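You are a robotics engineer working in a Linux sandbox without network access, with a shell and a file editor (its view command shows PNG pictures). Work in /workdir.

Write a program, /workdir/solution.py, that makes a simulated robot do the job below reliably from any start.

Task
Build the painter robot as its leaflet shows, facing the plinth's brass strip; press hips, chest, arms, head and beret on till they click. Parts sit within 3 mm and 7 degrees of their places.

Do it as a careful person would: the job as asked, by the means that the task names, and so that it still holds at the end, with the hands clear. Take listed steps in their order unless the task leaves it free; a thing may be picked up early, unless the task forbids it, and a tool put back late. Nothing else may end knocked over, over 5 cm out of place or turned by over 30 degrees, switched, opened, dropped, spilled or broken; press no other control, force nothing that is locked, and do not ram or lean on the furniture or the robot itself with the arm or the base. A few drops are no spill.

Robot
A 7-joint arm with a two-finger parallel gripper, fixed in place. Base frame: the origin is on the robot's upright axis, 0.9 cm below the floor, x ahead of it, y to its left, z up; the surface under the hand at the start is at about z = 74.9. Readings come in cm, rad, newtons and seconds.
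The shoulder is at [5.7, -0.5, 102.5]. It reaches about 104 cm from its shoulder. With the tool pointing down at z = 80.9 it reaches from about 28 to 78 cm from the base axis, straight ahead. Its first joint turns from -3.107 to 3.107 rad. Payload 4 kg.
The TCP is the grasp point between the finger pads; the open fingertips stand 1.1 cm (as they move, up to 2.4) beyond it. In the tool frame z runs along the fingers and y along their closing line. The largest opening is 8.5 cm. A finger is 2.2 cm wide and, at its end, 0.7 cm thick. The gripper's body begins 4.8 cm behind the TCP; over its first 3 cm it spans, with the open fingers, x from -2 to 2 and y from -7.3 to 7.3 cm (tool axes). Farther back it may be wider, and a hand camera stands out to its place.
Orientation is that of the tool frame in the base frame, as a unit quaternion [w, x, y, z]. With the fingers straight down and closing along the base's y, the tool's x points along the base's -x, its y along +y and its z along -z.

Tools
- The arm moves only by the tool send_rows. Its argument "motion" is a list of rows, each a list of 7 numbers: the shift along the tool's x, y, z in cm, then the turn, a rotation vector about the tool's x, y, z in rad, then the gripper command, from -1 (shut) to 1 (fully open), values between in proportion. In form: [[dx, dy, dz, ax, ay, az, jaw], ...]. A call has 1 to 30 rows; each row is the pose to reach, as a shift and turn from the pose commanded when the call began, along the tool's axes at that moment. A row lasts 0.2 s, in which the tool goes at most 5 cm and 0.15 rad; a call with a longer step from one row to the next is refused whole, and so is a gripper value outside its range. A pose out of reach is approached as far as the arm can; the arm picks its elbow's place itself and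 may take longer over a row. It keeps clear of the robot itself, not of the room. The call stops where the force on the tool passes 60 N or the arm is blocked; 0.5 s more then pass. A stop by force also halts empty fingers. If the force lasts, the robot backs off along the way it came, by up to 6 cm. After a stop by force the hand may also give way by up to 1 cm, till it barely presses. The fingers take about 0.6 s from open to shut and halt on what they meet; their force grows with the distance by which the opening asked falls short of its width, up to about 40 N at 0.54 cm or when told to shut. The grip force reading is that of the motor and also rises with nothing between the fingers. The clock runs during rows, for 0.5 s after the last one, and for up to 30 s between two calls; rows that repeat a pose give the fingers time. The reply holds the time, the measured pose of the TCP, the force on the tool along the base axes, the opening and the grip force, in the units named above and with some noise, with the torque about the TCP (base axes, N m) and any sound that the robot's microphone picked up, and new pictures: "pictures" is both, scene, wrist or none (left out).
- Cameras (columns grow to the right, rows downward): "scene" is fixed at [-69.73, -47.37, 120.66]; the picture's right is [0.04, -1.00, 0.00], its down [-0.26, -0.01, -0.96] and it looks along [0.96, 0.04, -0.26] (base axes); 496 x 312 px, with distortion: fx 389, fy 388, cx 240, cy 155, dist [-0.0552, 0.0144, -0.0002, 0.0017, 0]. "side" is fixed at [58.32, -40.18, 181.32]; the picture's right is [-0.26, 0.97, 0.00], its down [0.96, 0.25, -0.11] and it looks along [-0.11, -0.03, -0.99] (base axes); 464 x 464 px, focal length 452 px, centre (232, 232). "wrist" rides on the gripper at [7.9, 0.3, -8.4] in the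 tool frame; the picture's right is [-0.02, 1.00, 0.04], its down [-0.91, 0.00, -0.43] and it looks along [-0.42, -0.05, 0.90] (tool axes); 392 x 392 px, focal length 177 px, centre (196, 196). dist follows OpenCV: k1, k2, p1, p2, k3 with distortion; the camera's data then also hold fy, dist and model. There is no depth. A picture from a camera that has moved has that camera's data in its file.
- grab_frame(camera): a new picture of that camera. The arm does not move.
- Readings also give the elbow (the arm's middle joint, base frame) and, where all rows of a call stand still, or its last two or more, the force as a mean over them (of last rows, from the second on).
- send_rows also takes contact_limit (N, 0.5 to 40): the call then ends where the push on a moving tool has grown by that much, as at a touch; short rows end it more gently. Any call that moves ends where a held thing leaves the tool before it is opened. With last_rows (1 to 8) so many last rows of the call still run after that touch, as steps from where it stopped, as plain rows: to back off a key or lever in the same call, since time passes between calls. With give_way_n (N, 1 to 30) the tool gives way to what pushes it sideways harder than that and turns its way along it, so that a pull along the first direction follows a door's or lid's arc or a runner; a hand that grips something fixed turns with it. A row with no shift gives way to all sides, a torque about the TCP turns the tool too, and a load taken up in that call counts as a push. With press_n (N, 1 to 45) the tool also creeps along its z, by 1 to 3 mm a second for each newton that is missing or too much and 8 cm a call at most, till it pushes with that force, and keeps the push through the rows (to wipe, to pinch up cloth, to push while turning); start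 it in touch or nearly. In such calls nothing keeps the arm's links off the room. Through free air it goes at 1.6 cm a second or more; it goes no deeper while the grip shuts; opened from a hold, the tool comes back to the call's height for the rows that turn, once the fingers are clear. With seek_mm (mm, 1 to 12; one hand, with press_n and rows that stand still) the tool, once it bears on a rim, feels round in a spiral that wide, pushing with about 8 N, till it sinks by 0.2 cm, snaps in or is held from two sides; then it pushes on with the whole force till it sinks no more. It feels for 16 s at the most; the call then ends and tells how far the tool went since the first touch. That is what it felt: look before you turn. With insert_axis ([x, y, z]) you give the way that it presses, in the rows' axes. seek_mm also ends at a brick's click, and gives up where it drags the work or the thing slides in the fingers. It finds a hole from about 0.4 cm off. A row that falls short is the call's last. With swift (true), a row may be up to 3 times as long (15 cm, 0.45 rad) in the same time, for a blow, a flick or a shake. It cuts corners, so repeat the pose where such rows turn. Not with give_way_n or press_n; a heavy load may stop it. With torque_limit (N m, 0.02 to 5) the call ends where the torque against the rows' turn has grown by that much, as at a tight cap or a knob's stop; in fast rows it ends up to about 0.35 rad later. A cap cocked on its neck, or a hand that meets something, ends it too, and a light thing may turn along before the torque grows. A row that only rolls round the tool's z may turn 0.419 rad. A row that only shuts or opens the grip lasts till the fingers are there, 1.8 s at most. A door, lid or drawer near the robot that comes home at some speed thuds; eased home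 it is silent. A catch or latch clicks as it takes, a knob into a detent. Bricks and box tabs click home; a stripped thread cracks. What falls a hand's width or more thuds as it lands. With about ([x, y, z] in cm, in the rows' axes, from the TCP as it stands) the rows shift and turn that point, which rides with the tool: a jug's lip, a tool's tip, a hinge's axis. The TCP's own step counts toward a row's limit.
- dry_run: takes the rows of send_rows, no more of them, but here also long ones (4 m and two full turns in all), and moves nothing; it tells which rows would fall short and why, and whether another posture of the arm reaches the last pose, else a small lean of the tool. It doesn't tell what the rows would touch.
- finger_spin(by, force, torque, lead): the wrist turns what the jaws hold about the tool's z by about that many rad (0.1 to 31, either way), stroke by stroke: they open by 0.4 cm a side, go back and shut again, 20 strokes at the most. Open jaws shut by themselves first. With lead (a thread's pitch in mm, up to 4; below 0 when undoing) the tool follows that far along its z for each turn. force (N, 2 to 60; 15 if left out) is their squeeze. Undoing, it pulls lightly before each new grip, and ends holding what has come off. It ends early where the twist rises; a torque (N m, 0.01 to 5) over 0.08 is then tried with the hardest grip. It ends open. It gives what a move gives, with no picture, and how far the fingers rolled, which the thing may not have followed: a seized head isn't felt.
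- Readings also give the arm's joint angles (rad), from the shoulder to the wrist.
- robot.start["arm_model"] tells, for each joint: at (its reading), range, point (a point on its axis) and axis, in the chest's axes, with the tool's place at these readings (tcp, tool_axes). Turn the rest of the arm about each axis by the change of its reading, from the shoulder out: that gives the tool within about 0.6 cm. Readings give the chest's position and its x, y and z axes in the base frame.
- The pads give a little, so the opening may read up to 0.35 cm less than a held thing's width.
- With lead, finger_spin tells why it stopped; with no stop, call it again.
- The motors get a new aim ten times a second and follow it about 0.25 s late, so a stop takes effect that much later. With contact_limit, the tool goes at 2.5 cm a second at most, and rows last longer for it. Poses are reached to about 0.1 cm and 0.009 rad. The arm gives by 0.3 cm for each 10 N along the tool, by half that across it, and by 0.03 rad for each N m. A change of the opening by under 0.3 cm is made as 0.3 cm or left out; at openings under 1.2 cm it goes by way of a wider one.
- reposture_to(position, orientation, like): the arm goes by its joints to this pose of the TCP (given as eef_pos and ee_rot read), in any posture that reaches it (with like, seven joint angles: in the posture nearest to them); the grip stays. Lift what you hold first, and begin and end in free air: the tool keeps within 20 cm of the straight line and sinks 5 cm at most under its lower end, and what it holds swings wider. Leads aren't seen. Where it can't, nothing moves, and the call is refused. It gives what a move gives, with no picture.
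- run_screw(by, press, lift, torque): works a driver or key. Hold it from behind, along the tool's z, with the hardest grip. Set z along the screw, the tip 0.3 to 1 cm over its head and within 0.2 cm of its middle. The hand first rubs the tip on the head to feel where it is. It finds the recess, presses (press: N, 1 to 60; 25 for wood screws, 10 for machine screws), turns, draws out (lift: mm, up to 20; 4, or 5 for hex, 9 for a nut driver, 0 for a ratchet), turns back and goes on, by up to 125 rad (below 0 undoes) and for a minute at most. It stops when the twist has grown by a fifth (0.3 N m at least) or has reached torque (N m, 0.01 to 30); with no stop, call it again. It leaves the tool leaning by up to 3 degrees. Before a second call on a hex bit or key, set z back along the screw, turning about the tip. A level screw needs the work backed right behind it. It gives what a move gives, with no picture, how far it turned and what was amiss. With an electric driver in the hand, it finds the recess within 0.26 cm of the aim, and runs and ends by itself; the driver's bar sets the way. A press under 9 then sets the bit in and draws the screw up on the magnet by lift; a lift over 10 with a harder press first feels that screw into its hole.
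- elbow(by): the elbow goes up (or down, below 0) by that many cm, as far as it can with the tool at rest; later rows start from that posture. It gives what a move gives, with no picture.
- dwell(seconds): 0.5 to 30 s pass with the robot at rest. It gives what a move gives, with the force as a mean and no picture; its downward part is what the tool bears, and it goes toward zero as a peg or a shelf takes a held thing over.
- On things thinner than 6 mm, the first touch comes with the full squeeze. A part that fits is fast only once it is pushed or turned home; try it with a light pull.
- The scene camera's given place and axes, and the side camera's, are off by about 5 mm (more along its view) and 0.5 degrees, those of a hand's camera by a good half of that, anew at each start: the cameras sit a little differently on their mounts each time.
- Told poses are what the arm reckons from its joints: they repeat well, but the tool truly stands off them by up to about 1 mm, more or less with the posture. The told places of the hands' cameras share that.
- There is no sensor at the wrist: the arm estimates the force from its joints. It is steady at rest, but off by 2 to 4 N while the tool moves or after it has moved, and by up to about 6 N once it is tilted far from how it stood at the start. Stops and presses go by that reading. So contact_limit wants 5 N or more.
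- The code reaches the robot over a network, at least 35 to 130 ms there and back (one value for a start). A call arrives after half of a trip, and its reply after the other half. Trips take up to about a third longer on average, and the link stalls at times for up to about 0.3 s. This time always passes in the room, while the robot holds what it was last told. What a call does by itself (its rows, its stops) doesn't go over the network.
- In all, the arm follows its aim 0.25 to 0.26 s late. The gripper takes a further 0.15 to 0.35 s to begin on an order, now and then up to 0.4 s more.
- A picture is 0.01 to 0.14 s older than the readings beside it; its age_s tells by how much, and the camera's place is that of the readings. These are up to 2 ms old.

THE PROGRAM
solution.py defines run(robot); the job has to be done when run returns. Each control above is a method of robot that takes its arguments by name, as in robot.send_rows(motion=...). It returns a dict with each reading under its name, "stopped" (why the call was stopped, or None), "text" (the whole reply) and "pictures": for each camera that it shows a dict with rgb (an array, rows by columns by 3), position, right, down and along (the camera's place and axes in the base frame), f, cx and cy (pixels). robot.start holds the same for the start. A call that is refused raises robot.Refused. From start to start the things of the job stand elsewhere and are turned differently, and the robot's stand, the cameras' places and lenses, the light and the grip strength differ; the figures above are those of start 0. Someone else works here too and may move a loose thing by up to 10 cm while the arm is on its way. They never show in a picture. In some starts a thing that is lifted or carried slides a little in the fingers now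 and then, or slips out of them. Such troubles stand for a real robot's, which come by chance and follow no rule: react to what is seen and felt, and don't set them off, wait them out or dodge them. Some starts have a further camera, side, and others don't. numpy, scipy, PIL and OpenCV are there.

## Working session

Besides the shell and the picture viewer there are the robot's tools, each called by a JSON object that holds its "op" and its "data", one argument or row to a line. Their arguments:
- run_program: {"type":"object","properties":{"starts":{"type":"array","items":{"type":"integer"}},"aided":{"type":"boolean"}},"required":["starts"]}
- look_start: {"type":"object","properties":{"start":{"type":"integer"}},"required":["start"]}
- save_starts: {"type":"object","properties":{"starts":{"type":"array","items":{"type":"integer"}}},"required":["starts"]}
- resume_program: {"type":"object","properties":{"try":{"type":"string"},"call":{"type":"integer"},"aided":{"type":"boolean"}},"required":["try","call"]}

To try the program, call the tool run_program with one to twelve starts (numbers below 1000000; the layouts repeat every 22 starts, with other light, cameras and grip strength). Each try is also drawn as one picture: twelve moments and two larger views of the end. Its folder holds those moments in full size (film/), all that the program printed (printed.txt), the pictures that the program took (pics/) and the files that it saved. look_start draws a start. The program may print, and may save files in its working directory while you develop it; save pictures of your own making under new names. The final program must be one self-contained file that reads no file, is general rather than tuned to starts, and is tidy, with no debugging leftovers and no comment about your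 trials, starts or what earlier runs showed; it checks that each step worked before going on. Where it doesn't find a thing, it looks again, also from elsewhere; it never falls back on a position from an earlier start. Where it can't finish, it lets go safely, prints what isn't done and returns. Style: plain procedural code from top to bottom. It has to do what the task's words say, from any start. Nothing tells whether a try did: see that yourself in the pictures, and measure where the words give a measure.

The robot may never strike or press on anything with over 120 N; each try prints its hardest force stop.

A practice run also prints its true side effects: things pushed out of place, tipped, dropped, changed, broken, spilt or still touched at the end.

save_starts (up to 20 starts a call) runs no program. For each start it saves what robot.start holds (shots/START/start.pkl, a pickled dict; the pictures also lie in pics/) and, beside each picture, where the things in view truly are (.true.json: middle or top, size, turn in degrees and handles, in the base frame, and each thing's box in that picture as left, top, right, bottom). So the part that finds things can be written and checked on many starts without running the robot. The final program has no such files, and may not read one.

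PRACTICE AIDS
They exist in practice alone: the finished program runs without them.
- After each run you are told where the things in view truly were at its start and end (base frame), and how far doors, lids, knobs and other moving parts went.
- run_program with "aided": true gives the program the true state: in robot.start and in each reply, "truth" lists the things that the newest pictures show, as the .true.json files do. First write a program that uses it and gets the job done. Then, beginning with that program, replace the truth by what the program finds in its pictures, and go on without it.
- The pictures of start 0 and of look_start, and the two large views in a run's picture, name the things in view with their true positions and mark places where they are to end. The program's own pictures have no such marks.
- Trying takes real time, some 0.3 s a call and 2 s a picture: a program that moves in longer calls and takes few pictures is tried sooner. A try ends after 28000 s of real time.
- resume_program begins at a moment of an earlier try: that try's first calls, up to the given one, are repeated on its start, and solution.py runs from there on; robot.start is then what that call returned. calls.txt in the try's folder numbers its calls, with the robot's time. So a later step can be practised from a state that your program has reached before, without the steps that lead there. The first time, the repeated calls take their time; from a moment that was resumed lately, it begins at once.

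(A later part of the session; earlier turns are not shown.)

```bash
cd /workdir && cat src/10_basics.py src/15_shapes.py src/17_parts.py src/20_hand.py
```

```text
"""Builds the painter robot on its plinth, step by step as the leaflet shows.

Lengths are in cm, angles in rad and forces in N. A pose is a 4 x 4 matrix. In a part's own
frame the origin is the mouth of its socket, z is up and the figure's front is along -y.
"""
import contextlib
import functools
import itertools
from types import SimpleNamespace as Record

import cv2
import numpy as np
from scipy import ndimage
from scipy.spatial import ConvexHull
from scipy.spatial.transform import Rotation

# ---------------------------------------------------------------- poses

X, Y, Z = np.eye(3)
PI = np.pi
norm = np.linalg.norm
inv = np.linalg.inv


def unit(v):
    return np.asarray(v, float) / (norm(v, axis=-1, keepdims=True) + 1e-12)


def wrap(angle, period=2 * PI):
    return (angle + period / 2) % period - period / 2


def pose(place=(0, 0, 0), turn=(0, 0, 0)):
    T = np.eye(4)
    T[:3, :3] = cv2.Rodrigues(np.array(turn, float))[0]
    T[:3, 3] = place
    return T


def spin(axis, angle):
    return pose(turn=axis * angle)


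def moved(T, place):
    T = T.copy()
    T[:3, 3] = place
    return T


def raised(T, height):
    return pose(Z * height) @ T


def apply(T, points):
    return np.asarray(points) @ T[:3, :3].T + T[:3, 3]


def turn_of(T):
    return Rotation.from_matrix(T[:3, :3]).as_rotvec()


def nudged(T, step, about):
    """T shifted by step[:3] and turned by step[3:] about a point, all in the outer frame."""
    return pose(about + step[:3], step[3:]) @ pose(-about) @ T


def between(A, B, share):
    turn = turn_of(inv(A) @ B)
    return moved(A @ pose(turn=turn * share), A[:3, 3] + (B[:3, 3] - A[:3, 3]) * share)


def apart(A, B):
    """The difference of two poses, in which a tenth of a radian counts as a centimetre."""
    return norm(A[:3, 3] - B[:3, 3]) + 7 * norm(A[:3, :3] - B[:3, :3])


def lean_of(T):
    return np.arccos(np.clip(T[2, 2], -1, 1))


# ---------------------------------------------------------------- shapes

RED, BLUE, TEAL, ORANGE, YELLOW, PURPLE, CREAM, WOOD, BRASS, BLACK, HOLE, STEEL, HAND = range(13)


def solid(colour, points):
    """A convex piece of one colour."""
    points = np.array(points, float)
    planes = np.unique(np.round(ConvexHull(points).equations, 5), axis=0)
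    low, high = points.min(0), points.max(0)
    middle = (low + high) / 2
    return Record(colour=colour, points=points, planes=planes, middle=middle,
                  half=(high - low) / 2, radius=norm(points - middle, axis=1).max())


def box(colour, xs, ys, zs, bevel=0.0):
    spans = np.array([xs, ys, zs], float)
    signs = np.array(list(itertools.product((-1, 1), repeat=3)))
    corners = spans.mean(1) + signs * (np.ptp(spans, axis=1) / 2 - bevel)
    if not bevel:
        return solid(colour, corners)
    ways = unit(list(itertools.product((0, 1), repeat=3))[1:])
    return solid(colour, (corners[:, None] + bevel * signs[:, None] * ways).reshape(-1, 3))


def lathe(colour, profile, at=np.eye(4)):
    """A round piece from (radius, height) pairs."""
    angles = np.arange(32) * PI / 16
    return solid(colour, apply(at, [(r * np.cos(a), r * np.sin(a), z)
                                    for r, z in profile for a in angles]))


def drum(colour, radius, low, high, at=np.eye(4)):
    return lathe(colour, [(radius, low), (radius, high)], at)


def span(half, middle=0.0):
    return middle - half, middle + half


# ---------------------------------------------------------------- the kit


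def arm_solids(hand):
    return [box(BLUE, span(1.1), span(1.2), (0, 2.0), 0.3),
            box(BLUE, span(0.8), (-4.4, -0.6), (0, 1.6), 0.3),
            box(HOLE, span(0.44), span(0.44), (-0.005, 0))] + hand


def bore(radius, height):
    return [drum(HOLE, radius, -0.005, 0), drum(HOLE, radius, height, height + 0.005)]


IN_FIST, ON_PALM = pose((0, -5.4, 0)), pose((0, -5.8, 0))
SOLIDS = {
    'plinth': [box(BLACK, span(6), (-5.0, 4.5), (0.25, 2.25), 0.3),
               box(BRASS, span(4), (-4.75, -3.75), (2.25, 2.35))]
    + [box(BRASS, span(0.4, x), span(0.4), (2.1, 10.43), 0.08) for x in (-1.9, 1.9)],
    'boot': [box(RED, span(1.5), (-1.4, 1.5), (0, 2.4), 0.3),
             box(RED, span(1.5), (-3.4, -0.9), (0, 1.45), 0.4),
             box(CREAM, span(1.5), (-3.4, -1.3), (0, 0.2)),
             box(HOLE, span(0.42), span(0.42), (-0.005, 0)),
             box(HOLE, span(0.42), span(0.42), (2.4, 2.405))],
    'leg': [lathe(BLUE, [(1.17, 0), (1.23, 0.1), (1.23, 1.7)]),
            lathe(BLUE, [(1.05, 1.7), (1.3, 2.3), (1.05, 2.9)]),
            lathe(BLUE, [(1.23, 2.9), (1.23, 4.5), (1.17, 4.6)])] + bore(0.62, 4.6),
    'hips': [box(TEAL, span(3.5), span(1.8), (0, 2.4), 0.3),
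             box(TEAL, span(0.5), span(0.5), (2.0, 5.2), 0.08),
             box(ORANGE, span(0.9), (-1.82, -1.8), (0.65, 1.75))]
    + [box(HOLE, span(0.43, x), span(0.43), (-0.005, 0)) for x in (-1.9, 1.9)],
    'ring': [lathe(BLACK, [(1.6, 0), (1.7, 0.2), (1.7, 1.4), (1.6, 1.6)])],
    'chest': [box(TEAL, span(2.9), span(2.1), (0, 5.2), 0.38),
              box(TEAL, span(0.5), span(0.5), (5.0, 7.4), 0.08),
              box(TEAL, span(5.4), span(1.1), (2.0, 3.2), 0.2),
              box(CREAM, span(1.6), (-2.12, -2.1), (1.45, 3.95)),
              box(HOLE, span(0.53), span(0.53), (-0.005, 0))]
    + [box(TEAL, span(0.4, x), span(0.4), (3.0, 4.28), 0.08) for x in (-4.3, 4.3)],
    'fist': arm_solids([drum(ORANGE, 1.2, 0, 1.75, IN_FIST),
                        drum(HOLE, 0.42, 1.75, 1.755, IN_FIST)]),
    'palm': arm_solids([drum(CREAM, 1.4, 0, 0.77, ON_PALM), drum(CREAM, 0.35, 0.5, 1.4, ON_PALM)]),
    'collar': [lathe(ORANGE, [(1.76, 0), (1.8, 0.82), (1.0, 1.0)])] + bore(0.74, 1.0),
    'head': [box(CREAM, span(2.4), span(2.0), (0, 4.05), 0.38),
             drum(ORANGE, 0.8, -2.7, 2.7, pose((0, 0, 2.16), Y * PI / 2)),
             drum(CREAM, 0.45, 3.5, 4.8), box(BLACK, span(2.0), (-2.02, -2.0), (0.8, 3.45)),
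             box(HOLE, span(0.53), span(0.53), (-0.005, 0))],
    'beret': [lathe(RED, [(2.4, 0), (2.5, 0.9), (1.5, 1.5), (0.3, 1.7)]), drum(RED, 0.2, 1.5, 2.2)],
    'pot': [drum(PURPLE, 1.1, 0, 2.4), drum(YELLOW, 0.9, 2.4, 2.405), drum(HOLE, 0.42, -0.005, 0)],
    'brush': [drum(ORANGE, 0.38, 0, 1.55), drum(ORANGE, 0.65, 1.55, 4.35),
              drum(STEEL, 0.65, 4.35, 5.45), lathe(YELLOW, [(0.6, 5.45), (0.7, 6.05), (0.05, 7.6)])],
    'stand': [drum(WOOD, 2.0, 0, 2.0), drum(HOLE, 0.42, 2.0, 2.005)]}


# Where the jaws can hold a part: point, closing axis, width, and the cost of using that grip
# on the table and on the figure.
NEVER = np.inf
ARM_GRIPS = [((0, -3.45, 0.8), X, 1.6, 0, 0), ((0, -2.6, 0.8), X, 1.6, 0, NEVER),
             ((0, 0, 1.0), X, 2.2, 0.3, NEVER), ((0, -2.7, 0.8), Z, 1.6, 0, NEVER)]
GRIPS = {
    'plinth': [((0, 0, 8.0), unit(X + roll * Z), 4.6 + abs(roll) * 2, abs(roll) * 30, NEVER)
               for roll in (0, -0.06, 0.06)],
    'boot': [((0, -0.95, 0.75), Y, 4.9, 0, 0), ((0, -0.2, 1.15), X, 3.0, 0, NEVER),
             ((0, 0, 1.2), Z, 2.4, 0, NEVER)],
    'leg': [((0, 0, 3.3), X, 2.45, 0, 0), ((0, 0, 2.3), Z, 4.6, 0.3, NEVER)],
    'hips': [((0, 0, 1.2), Y, 3.6, 0, 0), ((0, 0, 1.2), X, 7.0, 0.1, 0.1),
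             ((0, 0, 3.9), X, 1.0, 0.3, 1), ((0, 0, 2.6), Z, 5.2, 0.3, NEVER)],
    'ring': [((0, 0, 0.8), X, 3.35, 0, 0), ((0, 0, 0.8), Z, 1.6, 0, NEVER)],
    'chest': [((0, 0, 3.7), Y, 4.2, 0, 0), ((0, 0, 6.5), X, 1.0, 0.2, 1),
              ((0, 0, 0.75), X, 5.8, 0.3, NEVER), ((1.8, 0, 2.6), Z, 5.2, 0.1, NEVER),
              ((-1.8, 0, 2.6), Z, 5.2, 0.1, NEVER)],
    'fist': ARM_GRIPS + [((0, -2.7, 0.8), Y, 7.75, 0.8, NEVER)],
    'palm': ARM_GRIPS,
    'collar': [((0, 0, 0.48), X, 3.5, 0, 0), ((0, 0, 0.5), Z, 1.0, 0, NEVER)],
    'head': [((0, 0, 2.3), Y, 4.0, 0, 0), ((0, 0, 2.2), X, 5.4, 0.2, 0.3),
             ((0, 0, 2.4), Z, 4.8, 0.3, NEVER)],
    'beret': [((0, 0, 0.48), X, 4.9, 0, 0), ((0, 0, 1.1), Z, 2.2, 1, NEVER)],
    'pot': [((0, 0, 1.3), X, 2.2, 0, 0), ((0, 0, 1.1), X, 2.2, 0.1, NEVER),
            ((0, 0, 1.2), Z, 2.4, 0, NEVER)],
    'brush': [((0, 0, 4.0), X, 1.3, 0, 0)]}
ROUND = ('leg', 'ring', 'collar', 'beret', 'pot', 'brush', 'stand')
FRONT_MARKED = ('hips', 'chest', 'head')
EITHER_WAY_UP = {'leg': 4.6, 'ring': 1.6, 'collar': 1.0}


def leaflet_step(name, kind, seat, depth, onto, clicks=False, slides=0.0):
    """A part's seat on the plinth, how deep it goes on, and the step whose part carries it."""
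    return Record(name=name, kind=kind, seat=pose(seat), depth=depth, onto=onto, clicks=clicks,
                  slides=slides)


STEPS = [leaflet_step('right boot', 'boot', (-1.9, 0, 2.25), 8.18, 'plinth', slides=1.5),
         leaflet_step('left boot', 'boot', (1.9, 0, 2.25), 8.18, 'plinth', slides=1.5),
         leaflet_step('right leg', 'leg', (-1.9, 0, 4.65), 5.78, 'plinth'),
         leaflet_step('left leg', 'leg', (1.9, 0, 4.65), 5.78, 'plinth'),
         leaflet_step('hips', 'hips', (0, 0, 9.25), 1.18, 'plinth', True),
         leaflet_step('waist ring', 'ring', (0, 0, 11.65), 2.8, 'hips'),
         leaflet_step('chest', 'chest', (0, 0, 13.33), 1.12, 'hips', True),
         leaflet_step('arm with the fist', 'fist', (-4.3, 0, 16.53), 1.08, 'chest', True),
         leaflet_step('arm with the flat hand', 'palm', (4.3, 0, 16.53), 1.08, 'chest', True),
         leaflet_step('collar', 'collar', (0, 0, 18.53), 2.2, 'chest'),
         leaflet_step('head', 'head', (0, 0, 19.58), 1.2, 'chest', True),
         leaflet_step('beret', 'beret', (0, 0, 23.6), 0.75, 'head', True),
         leaflet_step('paint pot', 'pot', (4.3, -5.8, 17.3), 0.63, 'arm with the flat hand'),
         leaflet_step('brush', 'brush', (-4.3, -5.4, 16.73), 1.55, 'arm with the fist')]


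@functools.lru_cache(maxsize=None)
def skin(kind):
    """Points spread over a part's surface."""
    clouds = []
    for piece in SOLIDS[kind]:
        if piece.half.min() > 0.02:
            axes = [np.linspace(-h, h, int(h / 0.3) + 2) for h in piece.half]
            grid = np.stack(np.meshgrid(*axes), -1).reshape(-1, 3)
            grid = grid[np.isclose(abs(grid), piece.half).any(1)] + piece.middle
            for _ in range(3):
                beyond = grid @ piece.planes[:, :3].T + piece.planes[:, 3]
                grid -= piece.planes[beyond.argmax(1), :3] * np.maximum(beyond.max(1), 0)[:, None]
            clouds.append(grid)
    return np.concatenate(clouds)


@functools.lru_cache(maxsize=None)
def centre_of(kind):
    return np.average([piece.middle for piece in SOLIDS[kind]], axis=0,
                      weights=[piece.half.prod() for piece in SOLIDS[kind]])


def place_of(thing):
    return apply(thing.T, centre_of(thing.kind))


@functools.lru_cache(maxsize=None)
def rests(kind):
    """The ways a part can lie with its centre over the origin, upright first."""
    points = np.concatenate([piece.points for piece in SOLIDS[kind] if piece.half.min() > 0.02])
    points = points - centre_of(kind)
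    hull = ConvexHull(points)
    faces = np.unique(np.round(hull.equations, 4), axis=0)
    found = [Record(T=pose(-centre_of(kind) * (1, 1, 0)), firm=kind != 'brush')]
    for face in faces[np.argsort(-faces[:, 3])] if kind not in ('plinth', 'stand') else []:
        up = -unit(face[:3])
        around = unit(np.cross(up, unit(hull.points[hull.vertices]) + 1e-3))
        rise = [(-(unit(up + lean * around) @ points.T).min(1)).min() + face[3]
                for lean in (0.08, 0.4)]
        if kind in ROUND:
            up = np.array([0, norm(up[:2]), abs(up[2]) if kind in EITHER_WAY_UP else up[2]])
        if rise[0] > -1e-3 and all(up @ rest.T[2, :3] < 0.94 for rest in found):
            T = spin(unit(np.cross(up, Z) + 1e-6 * X), np.arccos(np.clip(up[2], -1, 1)))
            found.append(Record(T=pose(-Z * face[3]) @ T @ pose(-centre_of(kind)),
                                firm=rise[1] > -0.01))
    return found

# ---------------------------------------------------------------- the hand


def tip_of(gap):
    """How far the fingertips stand beyond the TCP at an opening."""
    return np.sqrt(5.7 ** 2 - (gap / 2 - 0.6) ** 2) - 3.3


@functools.lru_cache(maxsize=None)
def hand_solids(gap):
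    half, tip = gap / 2, tip_of(gap)
    solids = [box(HAND, span(1.6), span(4.2), (-8.5, -5.2)), drum(HAND, 3.8, -14, -8.0)]
    for side in (-1, 1):
        link = [(half + 0.3, tip - 4.7), (half + 1.6, tip - 4.7), (half + 3.1, tip - 5.6),
                (6.6, -7.2), (6.6, -9.0), (0.7, -8.3)]
        solids += [box(HAND, span(1.1), span(0.35, side * (half + 0.35)), (tip - 3.75, tip)),
                   box(HAND, span(0.8), span(0.3, side * (half + 1.0)), (tip - 3.75, tip - 0.3)),
                   box(HAND, span(1.35), span(0.75, side * (half + 0.85)), (tip - 5.0, tip - 3.8)),
                   solid(HAND, [(x, side * y, z) for x in (-1.95, 1.95) for y, z in link])]
    return solids
```

```bash
cd /workdir && cat src/25_colour.py src/30_vision.py src/35_recognise.py
```

```text
# ---------------------------------------------------------------- colours

# Hue, its leeway (degrees), least and most saturation, least brightness; the table is white.
PAINTS = {RED: (4, 16, 0.42, 2, 0.2), BLUE: (223, 18, 0.3, 2, 0.1), TEAL: (180, 19, 0.3, 2, 0.1),
          ORANGE: (36, 12, 0.54, 2, 0.35), YELLOW: (49, 10, 0.52, 2, 0.5),
          PURPLE: (283, 24, 0.4, 2, 0.15), CREAM: (45, 22, 0.09, 0.62, 0.4),
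          WOOD: (38, 12, 0.2, 0.8, 0.45), BRASS: (41, 15, 0.4, 2, 0.15)}


def ramp(value, middle, width):
    return np.clip((value - middle) / width + 0.5, 0, 1)


def develop(view, white):
    """Adds to a view how much each pixel looks like each paint, from 0 to 255."""
    balanced = (view.rgb / white).astype(np.float32)
    hue, saturation, value = cv2.split(cv2.cvtColor(balanced, cv2.COLOR_RGB2HSV))
    like = np.zeros((HAND + 1,) + hue.shape, np.float32)
    paling = 1 - 0.5 * np.clip(value - 0.6, 0, 0.5)
    for colour, (middle, leeway, least, most, darkest) in PAINTS.items():
        least, most = least * paling if colour in (ORANGE, YELLOW) else least, most * paling
        like[colour] = (ramp(abs(wrap(hue - middle, 360)), leeway, -8)
                        * ramp(saturation, least, 0.04 + 0.3 * least)
                        * ramp(saturation, most, -0.15) * ramp(value, darkest, 0.1)
                        * ramp(saturation * value, np.minimum(least, 0.15), 0.08))
    like[BLACK] = ramp(value, 0.55, -0.4) * ramp(saturation * value, 0.17, -0.1)
    like[HOLE] = ramp(value, 0.7, -0.4)
    like[STEEL] = ramp(saturation, 0.45, -0.2)
    view.shade, view.like = balanced, np.round(255 * like).astype(np.uint8)
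    return view


def roughness(view, size):
    """How much the colour changes round each pixel."""
    soft = np.log(cv2.GaussianBlur(view.shade, (0, 0), 1.2) + 0.1)
    return cv2.morphologyEx(soft, cv2.MORPH_GRADIENT, np.ones((size, size))).max(2)


def mute_backdrop(view):
    """Keeps wide, plain areas that run out of the picture from passing for the warm paints."""
    warm = [CREAM, WOOD, ORANGE, YELLOW, BRASS]
    smooth = ndimage.binary_opening((roughness(view, 3) < 0.05) & (view.like[warm].max(0) > 40))
    seeds = ndimage.binary_erosion(smooth, iterations=8)
    seeds[20:-20, 20:-20] = False
    backdrop = ndimage.binary_dilation(ndimage.binary_propagation(seeds, mask=smooth), iterations=3)
    view.like[warm] *= ~backdrop

# ---------------------------------------------------------------- outlines


def project(view, points):
    local = (points - view.T[:3, 3]) @ view.T[:3, :3]
    depth = local[..., 2]
    return local[..., :2] / np.maximum(depth, 1e-3)[..., None] * view.f + view.centre, depth


def rays(view, pixels):
    flat = (np.asarray(pixels, float) - view.centre) / view.f
    return unit(np.concatenate([flat, np.ones_like(flat[..., :1])], -1) @ view.T[:3, :3].T)


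def on_plane(view, pixels, height):
    ways = rays(view, pixels)
    return view.T[:3, 3] + ways * (height - view.T[2, 3]) / np.minimum(ways[..., 2:], -0.02)


def sample(image, pixels):
    """The image's values at an (n, m, 2) array of pixel places."""
    return cv2.remap(image, pixels.astype(np.float32), None, cv2.INTER_LINEAR,
                     borderMode=cv2.BORDER_REPLICATE)


def cast(origin, ways, bodies):
    """Distance, colour, body number and piece number of what each ray meets first."""
    reach = np.full(len(ways), np.inf)
    hit = np.full((len(ways), 3), -1)
    for b, (solids, T) in enumerate(bodies):
        start = (origin - T[:3, 3]) @ T[:3, :3]
        local = ways @ T[:3, :3]
        for k, piece in enumerate(solids):
            offset = piece.middle - start
            near = np.flatnonzero(offset @ offset - np.maximum(local @ offset, 0) ** 2
                                  < piece.radius ** 2)
            if not len(near):
                continue
            slope = local[near] @ piece.planes[:, :3].T + 1e-12
            t = -(piece.planes[:, :3] @ start + piece.planes[:, 3]) / slope
            enter = np.where(slope < 0, t, -np.inf).max(1)
            leave = np.where(slope > 0, t, np.inf).min(1)
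            first = (enter < leave) & (enter > 0) & (enter < reach[near])
            reach[near[first]] = enter[first]
            hit[near[first]] = piece.colour, b, k
    return reach, hit[:, 0], hit[:, 1], hit[:, 2]


def outline(view, solids, T, others, count=160):
    """Points on the colour edges of a body that the view should show."""
    rings = []
    for k, piece in enumerate(solids):
        pixels, depth = project(view, apply(T, piece.points))
        if depth.min() > 1.5:
            ring = cv2.convexHull(pixels.astype(np.float32), returnPoints=False)[:, 0]
            ring = np.append(ring, ring[0])
            sides = np.diff(pixels[ring], axis=0)
            rings.append((k, piece.points[ring], sides, np.r_[0, np.cumsum(norm(sides, axis=1))]))
    step = max(1.2, sum(ring[3][-1] for ring in rings) / count)
    points, normals, pieces = [np.zeros((0, 3))], [np.zeros((0, 2))], [np.zeros(0, int)]
    for k, corners, sides, run in rings:
        at = np.arange(step / 2, run[-1], step)
        i = np.searchsorted(run, at) - 1
        share = ((at - run[i]) / (run[i + 1] - run[i]))[:, None]
        points.append(corners[i] * (1 - share) + corners[i + 1] * share)
        normals.append(unit(sides[i, ::-1] * (1, -1)))
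        pieces.append(np.full(len(at), k))
    points, normals, pieces = map(np.concatenate, (points, normals, pieces))
    world = apply(T, points)
    pixels = project(view, world)[0]
    n = len(points)
    probes = np.r_[pixels - 0.8 * normals, pixels + 1.2 * normals]
    reach, colour, body, piece = cast(view.T[:3, 3], rays(view, probes), [(solids, T)] + others)
    hidden = (reach[n:] < norm(world - view.T[:3, 3], axis=1) - 0.7) & (body[n:] > 0)
    keep = (body[:n] == 0) & (piece[:n] == pieces) & (colour[:n] != colour[n:]) & ~hidden
    keep &= ((pixels > 3) & (pixels < view.size - 4)).all(1)
    return Record(points=points[keep], pixels=pixels[keep], normals=normals[keep],
                  inner=colour[:n][keep], outer=colour[n:][keep], step=step)


def find_edges(view, line, window):
    """For each outline point: how far out its edge truly lies (pixels), and how clear it is."""
    offsets = np.arange(-window - 2.5, window + 2.6, 0.5)
    grid = line.pixels[:, None] + line.normals[:, None] * offsets[:, None]
    shade = sample(view.shade, grid)
    like = np.zeros(grid.shape[:2], np.float32)
    for colour in np.unique(line.inner):
        rows = line.inner == colour
        like[rows] = sample(view.like[colour], grid[rows]) / 255
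    at = np.arange(5, len(offsets) - 5)
    inside = (like[:, at - 2] + like[:, at - 3] + like[:, at - 5]) / 3
    outside = (like[:, at + 2] + like[:, at + 3] + like[:, at + 5]) / 3
    jump = shade[:, at + 3] - shade[:, at - 3]
    slope = norm(shade[:, at + 1] - shade[:, at - 1], axis=2)
    sharp = np.minimum(slope, 0.8 * norm(jump, axis=2))
    fits = inside * (1.15 - outside)
    dark = np.isin(line.inner, (HOLE, BLACK)) & (line.outer != HAND)
    fits[line.inner == HOLE] = 0.8
    fits[dark] *= jump[dark].sum(2) > 0
    merit = fits * sharp / (sharp + 0.12) * np.exp(-0.5 * (offsets[at] / (1.1 * window)) ** 2)
    best = merit.argmax(1)
    rows = np.arange(len(best))
    along = np.einsum('nmc,nc->nm', np.diff(shade, axis=1), unit(jump[rows, best]))
    middles = offsets[:-1] + 0.25
    found = offsets[at][best]
    for _ in range(3):
        weight = np.maximum(along, 0) * np.clip(1.75 - abs(middles - found[:, None]), 0, 0.5)
        found = (weight @ middles + 1e-9 * found) / (weight.sum(1) + 1e-9)
    clear = fits[rows, best] * sharp[rows, best] / (sharp[rows, best] + 0.06)
    return found, np.clip((clear - 0.06) / 0.4, 0, 1)


def edge_slopes(view, world, normals):
    """How far each outline point moves along its normal (pixels) for each cm in the room."""
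    local = (world - view.T[:3, 3]) @ view.T[:3, :3]
    towards = -(normals * local[:, :2]).sum(1) / local[:, 2]
    return (np.c_[normals, towards] * view.f / local[:, 2:]) @ view.T[:3, :3].T


# ---------------------------------------------------------------- recognising and measuring

ON_TABLE = np.array([1.0, 1.0, 0.03, 0.002, 0.002, 0.5])
ANY_WAY = np.array([1.0, 1.0, 1.0, 0.3, 0.3, 0.3])
STANDING = np.array([0.4, 0.4, 0.002, 2e-4, 2e-4, 0.1])
CELL = 0.4
MAIN_COLOUR = {'plinth': BLACK, 'boot': RED, 'leg': BLUE, 'hips': TEAL, 'ring': BLACK,
               'chest': TEAL, 'fist': BLUE, 'palm': BLUE, 'collar': ORANGE, 'head': CREAM,
               'beret': RED, 'pot': PURPLE, 'brush': ORANGE, 'stand': WOOD}


def bodies_of(things):
    return [(SOLIDS[thing.kind], thing.T) for thing in things]


def in_the_way(view, T, things):
    """The hand, and those of some things that may hide or border a body in a view."""
    way = unit(T[:3, 3] - view.T[:3, 3])
    return [view.hand] + bodies_of([
        thing for thing in things if norm(np.cross(place_of(thing) - view.T[:3, 3], way)) < 13])


def edge_terms(view, solids, T, others, window, count=160):
    line = outline(view, solids, T, others, count)
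    if not len(line.points):
        return np.zeros((0, 3)), np.zeros((0, 3)), np.zeros(0), np.zeros(0)
    miss, clear = find_edges(view, line, window)
    world = apply(T, line.points)
    telling = ~(np.isin(line.inner, (BLACK, HOLE)) & np.isin(line.outer, (BLACK, HAND)))
    return (world[telling], edge_slopes(view, world, line.normals)[telling], miss[telling],
            (clear / (1 + (4 * miss / window) ** 2))[telling])


def fit(views, solids, T, leeway, things, windows=(6, 4, 3, 2, 2), axes=np.eye(3)):
    """The pose near T at which a body's outline lies best on the edges in the views."""
    pivot = np.mean([piece.middle for piece in solids], axis=0)
    prior = np.kron(np.eye(2), axes) / leeway
    now = T
    for window in windows:
        about = apply(now, pivot)
        H = prior @ prior.T
        g = H @ np.r_[apply(T, pivot) - about, turn_of(T @ inv(now))]
        for view in views:
            world, slopes, miss, weight = edge_terms(view, solids, now,
                                                     in_the_way(view, now, things), window)
            J = np.c_[slopes, np.cross(world - about, slopes)]
            weight = weight * (2 / window) ** 2
            H, g = H + J.T @ (J * weight[:, None]), g + J.T @ (weight * miss)
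        now = nudged(now, np.linalg.solve(H, g), about)
    return now


def judge(views, kind, T, things):
    """How well the views bear out a part at a pose: its colours, its edges, and in all."""
    rows = []
    for view in views:
        others = in_the_way(view, T, things)
        pixels, depth = project(view, apply(T, skin(kind)))
        low, high = np.maximum(pixels.min(0), 0), np.minimum(pixels.max(0), view.size - 1)
        if depth.min() < 2 or (high - low).min() < 1:
            continue
        grid = np.stack(np.meshgrid(*np.linspace(low, high, 26).T), -1).reshape(-1, 2)
        _, colour, body, _ = cast(view.T[:3, 3], rays(view, grid), [(SOLIDS[kind], T)] + others)
        column, row = np.round(grid[body == 0]).astype(int).T
        cell = (high - low).prod() / 25 ** 2 * (depth.mean() / view.f) ** 2
        weight = edge_terms(view, SOLIDS[kind], T, others, 4, 120)[3]
        like = view.like[colour[body == 0], row, column] / 255
        rows.append((len(like) * cell, like.sum() * cell, len(weight), weight.sum()))
    area, painted, length, edged = np.sum(rows + [(1e-6, 0, 3, 0)], axis=0)
    colours, edges = painted / area, edged / length
    return Record(kind=kind, T=T, colours=colours, quality=colours * edges,
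                  shown=area / aspects(kind)[3].mean(),
                  merit=(painted - 0.45 * area) / max(len(rows), 1) * (0.3 + edges))


def measure(views, kind, T, leeway, things):
    return judge(views, kind, fit(views, SOLIDS[kind], T, leeway, things), things)


@functools.lru_cache(maxsize=None)
def aspects(kind):
    """For many lines of sight: coloured points spread over what shows of a part, and its area."""
    k = np.arange(150) + 0.5
    height, angle = 1 - k / 75, k * 2.39996
    ways = np.c_[np.sqrt(1 - height ** 2)[:, None] * np.c_[np.cos(angle), np.sin(angle)], height]
    found = []
    for way in ways:
        across = unit(np.cross(way, (0.3, 0.5, 0.8)))
        axes = np.array([across, np.cross(way, across)])
        flat = (skin(kind) - centre_of(kind)) @ axes.T
        grid = np.stack(np.meshgrid(*np.linspace(flat.min(0), flat.max(0), 22).T), -1)
        eye = centre_of(kind) - 60 * way
        sights = unit(60 * way + grid.reshape(-1, 2) @ axes)
        reach, colour, body, _ = cast(eye, sights, [(SOLIDS[kind], np.eye(4))])
        hits = np.flatnonzero(body == 0)
        some = hits[np.linspace(0, len(hits) - 1, 70).astype(int)]
        found.append((eye + sights[some] * reach[some, None], colour[some],
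                      len(hits) * np.ptp(flat, axis=0).prod() / 21 ** 2))
    return (ways, *map(np.array, zip(*found)))


def cover(view, bodies, margin):
    """The pixels that some bodies take up in a view."""
    mask = np.zeros(view.rgb.shape[:2], np.uint8)
    for solids, T in bodies:
        for piece in solids:
            pixels, depth = project(view, apply(T, piece.points))
            if (depth > 0.5).sum() > 2:
                cv2.fillConvexPoly(mask, cv2.convexHull(np.round(pixels[depth > 0.5]).astype(
                    np.int32)), 1)
    return cv2.dilate(mask, np.ones((2 * margin + 1,) * 2, np.uint8)) > 0


def pixels_at(view, points, masked):
    """Rows and columns of points in a view, and which of them it shows."""
    pixels, depth = project(view, points)
    column, row = np.moveaxis(np.clip(pixels + 0.5, 0, view.size - 1).astype(int), -1, 0)
    inside = (depth > 2) & (pixels.min(-1) > 0) & (pixels < view.size - 1).all(-1)
    return row, column, inside & ~masked[row, column]


def guesses(views, masks, kind, place, count):
    """The poses of a part lying near a place that best match the colours in the views."""
    ways, points, colours, areas = aspects(kind)
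    shifts = np.mgrid[-3:4, -3:4, :1].reshape(3, -1).T * np.sqrt(areas.max()) / 7
    found = []
    for rest in rests(kind):
        yaws = [0] if kind in ROUND and abs(rest.T[2, 2]) > 0.99 else np.arange(24) * PI / 12
        poses = np.array([pose(place, Z * yaw) @ rest.T for yaw in yaws])
        score = 0
        for view, mask in zip(views, masks):
            n = ((unit(place - view.T[:3, 3]) @ poses[:, :3, :3]) @ ways.T).argmax(1)
            world = points[n] @ np.swapaxes(poses[:, :3, :3], 1, 2) + poses[:, None, :3, 3]
            row, column, shown = pixels_at(view, world + shifts[:, None, None], mask)
            like = view.like[colours[n], row, column] / 255
            score = score + ((like - 0.45) * shown).mean(2) * areas[n]
        best = score.max(0)
        found += [(best[k] * (1 if rest.firm else 0.9), pose(shifts[score[:, k].argmax()]) @ poses[k])
                  for k in np.flatnonzero((best >= np.roll(best, 1)) & (best >= np.roll(best, -1)))]
    found.sort(key=lambda guess: -guess[0])
    return [T for score, T in found[:count] if score > max(0.7 * found[0][0], 0)]


def best_views(views, place, count):
    """Near views of a place, from directions as different as there are."""
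    left = [view for view in views if pixels_at(view, place + Z, view.blocked)[2]]
    chosen = []
    while left and len(chosen) < count:
        ways = [unit(view.T[:3, 3] - place) for view in chosen]
        merits = [min([0.6] + [norm(unit(view.T[:3, 3] - place) - way) for way in ways])
                  / norm(view.T[:3, 3] - place) ** 2 for view in left]
        chosen.append(left.pop(int(np.argmax(merits))))
    return chosen


def colour_patches(views, masks, colours, grid):
    """The colour, middle and area of each patch of a grid on whose colour the views agree."""
    votes, count = np.zeros((len(colours),) + grid.shape[:2]), 0
    for view, mask in zip(views, masks):
        row, column, shown = pixels_at(view, grid, mask)
        votes += view.like[colours][:, row, column] * shown / 255
        count = count + shown
    for colour, share in zip(colours, votes / np.maximum(count, min(len(views), 2.5))):
        labels, _ = ndimage.label(ndimage.binary_fill_holes(
            share > (0.25 if colour == PURPLE else 0.52)))
        depth = ndimage.distance_transform_edt(labels)
        for k, window in enumerate(ndimage.find_objects(labels)):
            inside = labels[window] == k + 1
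            if inside.sum() > 1:
                yield (colour, np.average(grid[window][inside], 0, depth[window][inside]),
                       inside.sum() * CELL ** 2)


def offers_for(views, masks, kind, place, things):
    """Measured poses in which a part may be lying at a place."""
    offers = [measure(views, kind, T, ON_TABLE, things)
              for T in guesses(views, masks, kind, place, 5)]
    offers.sort(key=lambda offer: -offer.merit)
    near = min(norm(view.T[:3, 3] - place) for view in views) < 26
    for offer in offers[:2]:
        if kind in FRONT_MARKED:
            offers.append(judge(views, kind, offer.T @ spin(Z, PI), things))
        if near and offers[0].quality < 0.55:
            offers.append(measure(views, kind, offer.T, ANY_WAY, things))
            offers[-1].merit *= 0.8
    for offer in offers:
        offer.merit *= 1.04 if offer.T[2, 2] > 0.98 else 1
    return offers


def recognise(views, kinds, middle, radius, known, yard=None):
    """Parts of the given kinds that lie round a place at its level, apart from the known ones."""
    steps = np.arange(-radius, radius, CELL)
    grid = np.stack(np.meshgrid(steps, steps, [0]), -1)[:, :, 0] + middle
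    colours = sorted({MAIN_COLOUR[kind] for kind in kinds})
    things, tried = list(known), []
    for view in views:
        mute_backdrop(view)
    for height in (0.8, 0.8, 3.2):
        above = [([piece for piece in solids if apply(T, piece.points)[:, 2].max() > middle[2] + 0.3],
                  T) for solids, T in bodies_of(things)]
        masks = {id(view): view.blocked | cover(view, above, 1) for view in views}
        offers = [measure(best_views(views, place_of(thing), 3), 'brush', raised(thing.T, 0.4),
                          ON_TABLE / 5, things) for thing in things
                  if thing.kind == 'stand' and 'brush' in kinds]
        for colour, place, area in colour_patches(views, masks.values(), colours, grid + Z * height):
            place[2] = middle[2]
            near = best_views(views, place, 3)
            if (len(near) < 2 or (yard is not None and not yard[cell_of(place)])
                    or any(colour == other and norm(place - spot) < 0.7 for other, spot in tried)):
                continue
            tried.append((colour, place))
            for kind in kinds:
                least = 0.01 if kind in ('pot', 'brush') else 0.06
                if MAIN_COLOUR[kind] == colour and least < area / aspects(kind)[3].max() < 3:
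                    offers += offers_for(near, [masks[id(view)] for view in near], kind, place, things)
        for offer in sorted(offers, key=lambda offer: -offer.merit):
            if offer.quality > 0.22 and offer.merit > 0 and not any(
                    overlap(offer, other) for other in things):
                things.append(offer)
    return sorted(things[len(known):], key=lambda thing: -thing.quality)


def overlap(one, other):
    """Whether two things would take up the same room."""
    offset = one.T[:3, 3] - other.T[:3, 3]
    if {one.kind, other.kind} == {'brush', 'stand'}:
        return norm(offset) < 2 and abs(offset[2]) < 0.2
    for a, b in ((one, other), (other, one)) if norm(offset) < 15 else ():
        points = apply(inv(b.T) @ a.T, 0.8 * skin(a.kind) + 0.2 * centre_of(a.kind))
        depth = np.min([(points @ piece.planes[:, :3].T + piece.planes[:, 3]).max(1)
                        for piece in SOLIDS[b.kind]], axis=0)
        if (depth < 0).mean() > 0.15:
            return True
    return False
```

```bash
cd /workdir && cat src/38_map.py src/40_arm.py
```

```text
# ---------------------------------------------------------------- the table and its clutter

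MAP_REACH = 115


def table_white(views):
    """The colour of the table: that of the bright, nearly grey pixels beside the teal parts."""
    samples = []
    for view in views:
        hue, saturation, value = cv2.split(cv2.cvtColor(view.rgb.astype(np.float32),
                                                        cv2.COLOR_RGB2HSV))
        teal = ndimage.binary_erosion((abs(hue - 185) < 45) & (saturation > 0.45) & (value > 25))
        near = ndimage.distance_transform_edt(~teal) + (0 if teal.any() else np.inf)
        samples.append(view.rgb[(near > 6) & (near < 20) & (saturation < 0.45) & ~view.blocked])
    samples = np.concatenate(samples)
    if len(samples) < 100:
        samples = np.concatenate([view.rgb[~view.blocked] for view in views])
    return np.median(samples[samples.sum(1) >= np.percentile(samples.sum(1), 30)], axis=0)


def hull_of(mask):
    filled = np.zeros(mask.shape, np.uint8)
    if mask.any():
        cv2.fillConvexPoly(filled, cv2.convexHull(np.argwhere(mask)[:, ::-1].astype(np.int32)), 1)
    return filled > 0


def wide_areas(mask):
    labels, _ = ndimage.label(mask)
    return mask & (np.bincount(labels.ravel()) > 80)[labels]


def in_range(view, points):
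    row, column, shown = pixels_at(view, points, view.blocked)
    return row, column, shown & (norm(points - view.T[:3, 3], axis=-1) < 72)


def plain_cells(grid, views, things):
    """For each cell of the table's plane: the share of views that show something there, and
    its colour. Things already known count as bare table."""
    seen, marked, shade = np.zeros(grid.shape[:2]), 0, 0
    for view in views:
        row, column, shown = in_range(view, grid)
        known = cover(view, bodies_of(things), 5)
        soft = cv2.GaussianBlur(view.shade, (0, 0), 1.2)
        seen += shown
        marked += shown & (((roughness(view, 5) > 0.16) | (soft.max(2) < 0.35)) & ~known)[row, column]
        shade += np.where(known[..., None], 1, soft)[row, column] * shown[..., None]
    return np.where(seen, marked, 1) / np.maximum(seen, 1), shade / np.maximum(seen, 1)[..., None]


def bench_tops(bot, grid, marked, shade):
    """The bare cells of the plinth's table, and of it and its neighbour, behind the front edge."""
    taken = ndimage.binary_propagation(marked > 0.6, mask=ndimage.binary_opening(marked > 0))
    bare = ndimage.binary_opening(~taken & (shade.max(2) > 0.55))
    grey = wide_areas(bare & (shade.min(2) > 0.87 * shade.max(2)))
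    wood = wide_areas(bare & (shade[..., 2] < 0.78 * shade[..., 0]) & (shade[..., 0] > 0.75))
    away = norm(grid - bot.plinth.T[:3, 3], axis=2)
    joined = ndimage.binary_dilation(grey, iterations=2)
    near = grey & ndimage.binary_propagation(away < 12, mask=joined & (away < 40))
    ways = np.array([spin(Z, angle)[:3, 0] for angle in np.arange(0, 2 * PI, 0.02)])
    edges = np.percentile(grid[near | wood | (away < 4)] @ ways.T, 0.5, axis=0)
    behind = grid @ ways[edges.argmax()] > edges.max() - 2
    grey &= ndimage.binary_propagation(near, mask=joined & behind)
    return grey, grey | (wood & behind)


def map_table(bot, views):
    """Finds the bare table, how high anything unknown on it can be, and spots worth a look."""
    steps = np.arange(-MAP_REACH, MAP_REACH + 1)
    grid = np.stack(np.meshgrid(steps, steps, [bot.table], indexing='ij'), -1)[:, :, 0]
    marked, shade = plain_cells(grid, views, bot.things)
    grey, ground = bench_tops(bot, grid, marked, shade)
    benches = ndimage.binary_erosion(hull_of(ground), iterations=2)
    height, standing = np.zeros(marked.shape), benches & ~ground
    bulky = ndimage.binary_opening(standing & (marked > 0.3), iterations=3)
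    for level in np.arange(1, 30, 2):
        height[standing] = level
        standing |= ndimage.binary_dilation(standing, iterations=2) & bulky
        points, free = grid[standing] + Z * level, False
        for view in views:
            behind = on_plane(view, project(view, points)[0], bot.table)
            free |= ground[cell_of(behind)] & in_range(view, behind)[2]
        standing[standing] = ~free
    coarse = ndimage.maximum_filter(height, 2)[::2, ::2]
    below = ndimage.minimum_filter(coarse, 3)
    bot.clutter = np.concatenate([
        grid[::2, ::2][(coarse == level) | ((coarse > level) & (below < level))] + Z * level
        for level in np.arange(1, 30, 2)])
    room = ndimage.distance_transform_edt(grey)[::2, ::2]
    bot.bare = np.c_[grid[::2, ::2, :2][room > 2], room[room > 2]]
    bot.yard = ((ndimage.distance_transform_edt(~hull_of(grey)) < 12)
                & (ndimage.minimum_filter(height, 9) < 16)
                & (norm((grid - bot.shoulder)[..., :2], axis=2) < 96))
    blobs, _ = ndimage.label(benches & (marked > 0.6))
    bot.leads = [grid[blobs == k + 1].mean(0) for k, window in enumerate(ndimage.find_objects(blobs))
                 if 1 < min(blobs[window].shape) and max(blobs[window].shape) < 16]
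    LOG(keep=dict(marked=marked, shade=shade, ground=ground, grey=grey, height=height))


def cell_of(points):
    cells = np.clip(np.round(points[..., :2]).astype(int) + MAP_REACH, 0, 2 * MAP_REACH)
    return cells[..., 0], cells[..., 1]

# ---------------------------------------------------------------- reach and room

UPPER_ARM, FOREARM, WRIST = 42.07, 31.43, 30.95
DOWN = np.diag([1.0, -1.0, -1.0, 1.0])


def bearing(bot, place):
    return np.arctan2(place[1] - bot.shoulder[1], place[0] - bot.shoulder[0])


def posture(bot, T):
    """Joint angles that reach a tool pose, or each of many, with the elbow up."""
    wrist = T[..., :3, 3] - WRIST * T[..., :3, 2] - bot.shoulder
    bend = ((wrist ** 2).sum(-1) - UPPER_ARM ** 2 - FOREARM ** 2) / (2 * UPPER_ARM * FOREARM)
    q1, q4 = np.arctan2(wrist[..., 1], wrist[..., 0]), np.arccos(np.clip(bend, -1, 1))
    q2 = (np.arctan2(norm(wrist[..., :2], axis=-1), wrist[..., 2])
          - np.arctan2(FOREARM * np.sin(q4), UPPER_ARM + FOREARM * np.cos(q4)))
    forearm = Rotation.from_euler('ZY', np.stack([q1, q2 + q4], -1)).as_matrix()
    M = np.swapaxes(forearm, -1, -2) @ T[..., :3, :3]
    return np.stack([q1, q2, 0 * q1, q4, -np.arctan2(M[..., 1, 2], M[..., 0, 2]),
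                     np.arccos(np.clip(M[..., 2, 2], -1, 1)),
                     np.arctan2(M[..., 2, 1], M[..., 2, 0])], -1)


def tool_pose(bot, q):
    return (pose(bot.shoulder, Z * q[0]) @ spin(Y, q[1]) @ pose(Z * UPPER_ARM, Y * q[3])
            @ pose(Z * FOREARM, -Z * q[4]) @ spin(Y, q[5]) @ pose(Z * WRIST, Z * (PI - q[6])))


def strain(bot, T):
    """How awkward a tool pose, or each of many, is for the arm; infinite if out of reach.

    The upper arm has to lean outwards: when it stands upright, the shoulder can spin round.
    """
    q1, q2, _, q4, q5, q6, q7 = posture(bot, T).T
    cost = (0.06 * q7 ** 2 + 2 * np.maximum(abs(q7) - 2.2, 0) + 3 * np.maximum(0.65 - q4, 0)
            + 2 * np.maximum(0.6 - q6, 0) + 2 * np.maximum(0.3 - q2, 0))
    fine = ((-2.9 < q1) & (q1 < 2.1) & (q2 > 0.15) & (0.36 < q4) & (q4 < 2.45) & (abs(q5) < 1.9)
            & (0.25 < q6) & (q6 < 1.95) & (abs(q7) < 2.75))
    return np.where(fine, cost, np.inf)


@functools.lru_cache(maxsize=None)
def hand_boxes(width, gap):
    """Boxes round the hand and the sweep of its fingers, in tool x, |y| and z."""
    inner, outer, tip, back = width / 2, gap / 2, tip_of(width), tip_of(gap)
    spans = np.array([[span(1.1), (inner + 0.12, outer + 0.7), (back - 3.8, tip)],
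                      [span(0.9), (inner + 0.7, outer + 1.3), (back - 3.8, tip - 0.2)],
                      [span(1.4), (inner + 0.12, outer + 1.7), (back - 5.0, tip - 3.7)],
                      [span(2.0), (inner + 0.3, outer + 3.1), (-7.0, tip - 4.7)],
                      [span(2.0), span(max(6.7, outer + 3.1)), (-9.0, -4.8)],
                      [span(3.9), span(3.9), (-14.0, -7.8)],
                      [(3.8, 10.5), span(1.9), (-14.0, -7.6)],
                      [(-6.0, -3.3), span(1.9), (-11.0, -7.0)],
                      [(-4.5, 8.7), span(4.7), (-22.0, -13.5)],
                      [span(5.5), span(5.5), (-36.0, -22.0)]])
    return spans.mean(2), np.ptp(spans, axis=2) / 2


def hand_corners(width, gap):
    middles, halves = hand_boxes(width, gap)
    corners = middles[:, None] + halves[:, None] * list(itertools.product((-1, 1), repeat=3))
    return np.r_[corners, corners * (1, -1, 1)].reshape(-1, 3)


def room_for_hand(T, width, gap, points):
    """The distance from the hand at a pose to the nearest of some points, up to 4 cm."""
    local = (points - T[:3, 3]) @ T[:3, :3]
    local[:, 1] = abs(local[:, 1])
    local = local[(abs(local[:, 0] - 2) < 12.5) & (local[:, 1] < 11.5) & (local[:, 2] < 6.5)]
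    room = 4.0
    for middle, half in zip(*hand_boxes(width, gap)):
        x, y, z = (abs(local - middle) - half).T
        room = np.maximum(np.maximum(x, y), z).min(initial=room)
    return room


def room_for_arm(bot, T, width, gap, points):
    q = posture(bot, T)
    along = spin(Z, q[0])[:3, :3] @ spin(Y, q[1] + q[3])[:3, 2]
    high = points[points[:, 2] > bot.table + 10] - (T[:3, 3] - WRIST * T[:3, 2])
    aside = norm(high - np.clip(high @ along, -FOREARM, 0)[:, None] * along, axis=1)
    return min(room_for_hand(T, width, gap, points), aside.min(initial=99) - 6)


def all_but(bot, *some):
    return [thing for thing in bot.things if not any(thing is other for other in some)]


def surroundings(bot, without=None):
    """Points on all the known things that are not in the hand, and under whatever overhangs."""
    clouds = [apply(thing.T, skin(thing.kind)) for thing in all_but(bot, without, bot.held)]
    points = np.concatenate([np.zeros((0, 3))] + clouds)
    high = points[np.argsort(-points[:, 2])[:(points[:, 2] > bot.table + 8).sum()]]
    tops = high[np.unique(np.round(high[:, :2] / 0.4) @ (1000, 1), return_index=True)[1]]
    under = tops[:, None] - Z * np.arange(2, 28, 2)[:, None]
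    return np.r_[points, under[under[..., 2] > bot.table + 2.5]]


def room_in_passing(bot, T, points):
    """The room that the arm and what it holds have at a pose, the table included."""
    gap = round(min(bot.gap, 8.5), 1)
    room = min(room_for_arm(bot, T, gap, gap, points),
               apply(T, hand_corners(gap, gap))[:, 2].min() - bot.table)
    if bot.held:
        own = skin(bot.held.kind)
        local = apply(inv(T @ bot.hold), points)
        beyond = np.maximum(own.min(0) - local, local - own.max(0)).max(1)
        room = min(beyond.min(initial=room), apply(T @ bot.hold, own)[:, 2].min() - bot.table)
    return room


# ---------------------------------------------------------------- moving


class Trouble(Exception):
    """A step did not go as it should."""


class Slipped(Trouble):
    """The part is no longer between the fingers."""


class Unreached(Trouble):
    """The arm did not get to where it was sent."""


class Lost(Exception):
    """The job cannot go on."""


def take_in(bot, reply):
    w, x, y, z = reply['ee_rot']
    bot.T = pose(reply['eef_pos'], Rotation.from_quat([x, y, z, w]).as_rotvec())
    bot.joints, bot.gap = np.array(reply['joint angles']), reply['finger_gap']
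    bot.force, bot.pictures = np.array(reply['force']), reply.get('pictures')
    bot.stopped, bot.text = reply.get('stopped') or '', reply['text']
    bot.clicked |= any(line.startswith('heard') and ('snap' in line or 'click' in line)
                       for line in bot.text.splitlines())


def command(bot, control, **arguments):
    """Calls one of the robot's controls, and checks that what the hand held is still there."""
    try:
        take_in(bot, control(**arguments))
    except bot.robot.Refused as refusal:
        raise Unreached('a move was refused: %s' % refusal)
    if bot.held:
        bot.held.T = bot.T @ bot.hold
        if 'left the tool' in bot.text or bot.gap < 0.6 * bot.width:
            bot.aim = bot.T
            raise Slipped('the %s slipped from the fingers' % bot.held.kind)


def follow(bot, poses, **options):
    """Sends the tool through poses, keeping track of the pose that is commanded."""
    for first in range(0, len(poses), 30):
        part = poses[first:first + 30]
        steps = [inv(bot.aim) @ T for T in part]
        rows = [[*map(float, S[:3, 3]), *map(float, turn_of(S)), bot.jaw] for S in steps]
        command(bot, bot.robot.send_rows, motion=rows, **options)
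        if "row's line" in bot.text:
            bot.aim = min((between(A, B, share) for A, B in zip([bot.aim] + part, part)
                           for share in np.linspace(0, 1, 11)), key=lambda T: apart(T, bot.T))
        else:
            bot.aim = bot.T if bot.stopped or 'press_n' in options else part[-1]
        if bot.stopped or apart(bot.aim, bot.T) > 1:
            break


def paced(corners, step):
    """Rows along a chain of poses, none longer than the step, eased at both ends."""
    run = np.cumsum([0] + [max(norm(B[:3, 3] - A[:3, 3]) / step, norm(turn_of(inv(A) @ B)) / 0.13)
                           + 1e-6 for A, B in zip(corners, corners[1:])])
    count = int(run[-1]) + 1
    shares = np.cumsum([0.4] + [1] * count + [0.4] if count > 1 and step > 1 else [1] * count)
    at = np.interp(shares / shares[-1] * run[-1], run, np.arange(len(run)))
    index = np.minimum(at.astype(int), len(run) - 2)
    return [between(corners[i], corners[i + 1], a - i) for a, i in zip(at, index)]


def move(bot, *corners, step=3.5):
    """Moves through free air, and makes sure that the tool has arrived."""
    for _ in range(3):
        follow(bot, paced([bot.aim, *corners], step))
        if bot.stopped:
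            raise Unreached('the arm ' + bot.stopped)
        off = inv(corners[-1]) @ bot.T
        arrived = norm(off[:3, 3]) < 0.2 and norm(turn_of(off)) < 0.014
        LOG(keep=dict(off=off)); arrived or LOG('  off', off[:3, 3].round(2), turn_of(off).round(3), bot.joints)
        bot.aim = between(bot.aim, bot.T, 0.3 if arrived else 1)
        if arrived:
            return
        nearest = np.argmin([apart(bot.T, T) for T in corners])
        corners = corners[min(nearest + 1, len(corners) - 1):]
    raise Unreached('the arm did not reach a pose')


def feel(bot, T, step=0.3, limit=6.0):
    """Moves straight towards a pose; tells whether something was met on the way."""
    for attempt in range(6):
        before = bot.T
        follow(bot, paced([bot.aim, T], step if not attempt else min(step, 0.15)),
               contact_limit=limit)
        if not bot.stopped or (attempt and apart(before, bot.T) < 0.15):
            break
    return bool(bot.stopped)


def set_jaw(bot, gap):
    bot.jaw = float(np.clip(gap / 4.25 - 1, -1, 1))
    follow(bot, [bot.aim])


def lifted_to(bot, T, height):
    """A pose raised to a height, shifted and straightened as far as the arm's joints ask."""
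    T = raised(T, max(height - T[2, 3], 0))
    for _ in range(4):
        wrist = T[:3, 3] - WRIST * T[:3, 2] - bot.shoulder
        nearest = 7.5 + np.sqrt(max(FOREARM ** 2 - (wrist[2] - 41.4) ** 2, 0))
        farthest = np.sqrt(max(72.4 ** 2 - wrist[2] ** 2, nearest ** 2))
        radius = norm(wrist[:2])
        T = pose(unit(wrist * (1, 1, 0)) * (np.clip(radius, nearest, farthest) - radius)) @ T
        q = posture(bot, T)
        if q[5] < 1.96:
            break
        T = moved(tool_pose(bot, np.r_[q[:5], 1.94, q[6]]), T[:3, 3])
    return T


def travel(bot, T):
    """Goes to a pose by a way that passes over everything known."""
    points = np.r_[surroundings(bot), bot.clutter]
    first, last = posture(bot, bot.aim), posture(bot, T)
    first[6] = bot.joints[6] + wrap(first[6] - bot.joints[6])
    count = int(max(abs(last - first).max() / 0.12, norm(T[:3, 3] - bot.aim[:3, 3]) / 2)) + 2
    way = [bot.aim] + [tool_pose(bot, q) for q in np.linspace(first, last, count)[1:-1]] + [T]
    ends = [room_in_passing(bot, end, points) - 0.1 for end in (bot.aim, T)]
    heights = []
    for W in way:
        need = min(2.5, ends[0] + apart(W, way[0]) / 3, ends[1] + apart(W, T) / 3)
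        heights.append(next((z for z in np.arange(W[2, 3], bot.table + 40, 1.5)
                             if room_in_passing(bot, lifted_to(bot, W, z), points) > need),
                            bot.table + 40))
    heights = np.minimum(np.maximum.accumulate(heights), np.maximum.accumulate(heights[::-1])[::-1])
    lifts = np.where(heights > [W[2, 3] + 0.01 for W in way], heights, 0)
    heights = ndimage.maximum_filter1d(lifts, 3)
    up = [lifted_to(bot, bot.aim, z) for z in np.arange(bot.aim[2, 3] + 3, heights[0], 3)]
    down = [lifted_to(bot, T, z) for z in np.arange(T[2, 3] + 3, heights[-1], 3)]
    move(bot, *up, *[lifted_to(bot, W, z) for W, z in zip(way, heights)], *down[::-1], T)


def hand_pose(bot, place, yaw=0.0, lean=0.0, sway=0.0):
    """The tool at a place: camera outwards but for the yaw, fingers leaning outwards and aside."""
    return (pose(place, Z * bearing(bot, place)) @ spin(Y, -lean) @ spin(X, sway) @ spin(Z, yaw)
            @ DOWN)


def perch(bot, angle, radius=46, height=36, lean=0.2):
    """A tool pose high over the table at a bearing."""
    place = apply(pose((*bot.shoulder[:2], bot.table), Z * angle), (radius, 0, height))
    return hand_pose(bot, place, lean=lean)


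def withdraw(bot):
    """Takes the hand straight up, and the arm into its usual posture if it finds a way there."""
    heights = np.linspace(bot.aim[2, 3], bot.table + 37, 6)[1:]
    follow(bot, paced([bot.aim] + [lifted_to(bot, bot.aim, z) for z in heights], 3.5))
    if bot.T[2, 3] > bot.table + 30:
        T = perch(bot, np.clip(bearing(bot, bot.T[:3, 3]), -2.5, 1.5))
        x, y, z, w = Rotation.from_matrix(T[:3, :3]).as_quat().tolist()
        with contextlib.suppress(Unreached):
            command(bot, bot.robot.reposture_to, position=T[:3, 3].tolist(),
                    orientation=[w, x, y, z], like=posture(bot, T).tolist())
    bot.aim = bot.T
```

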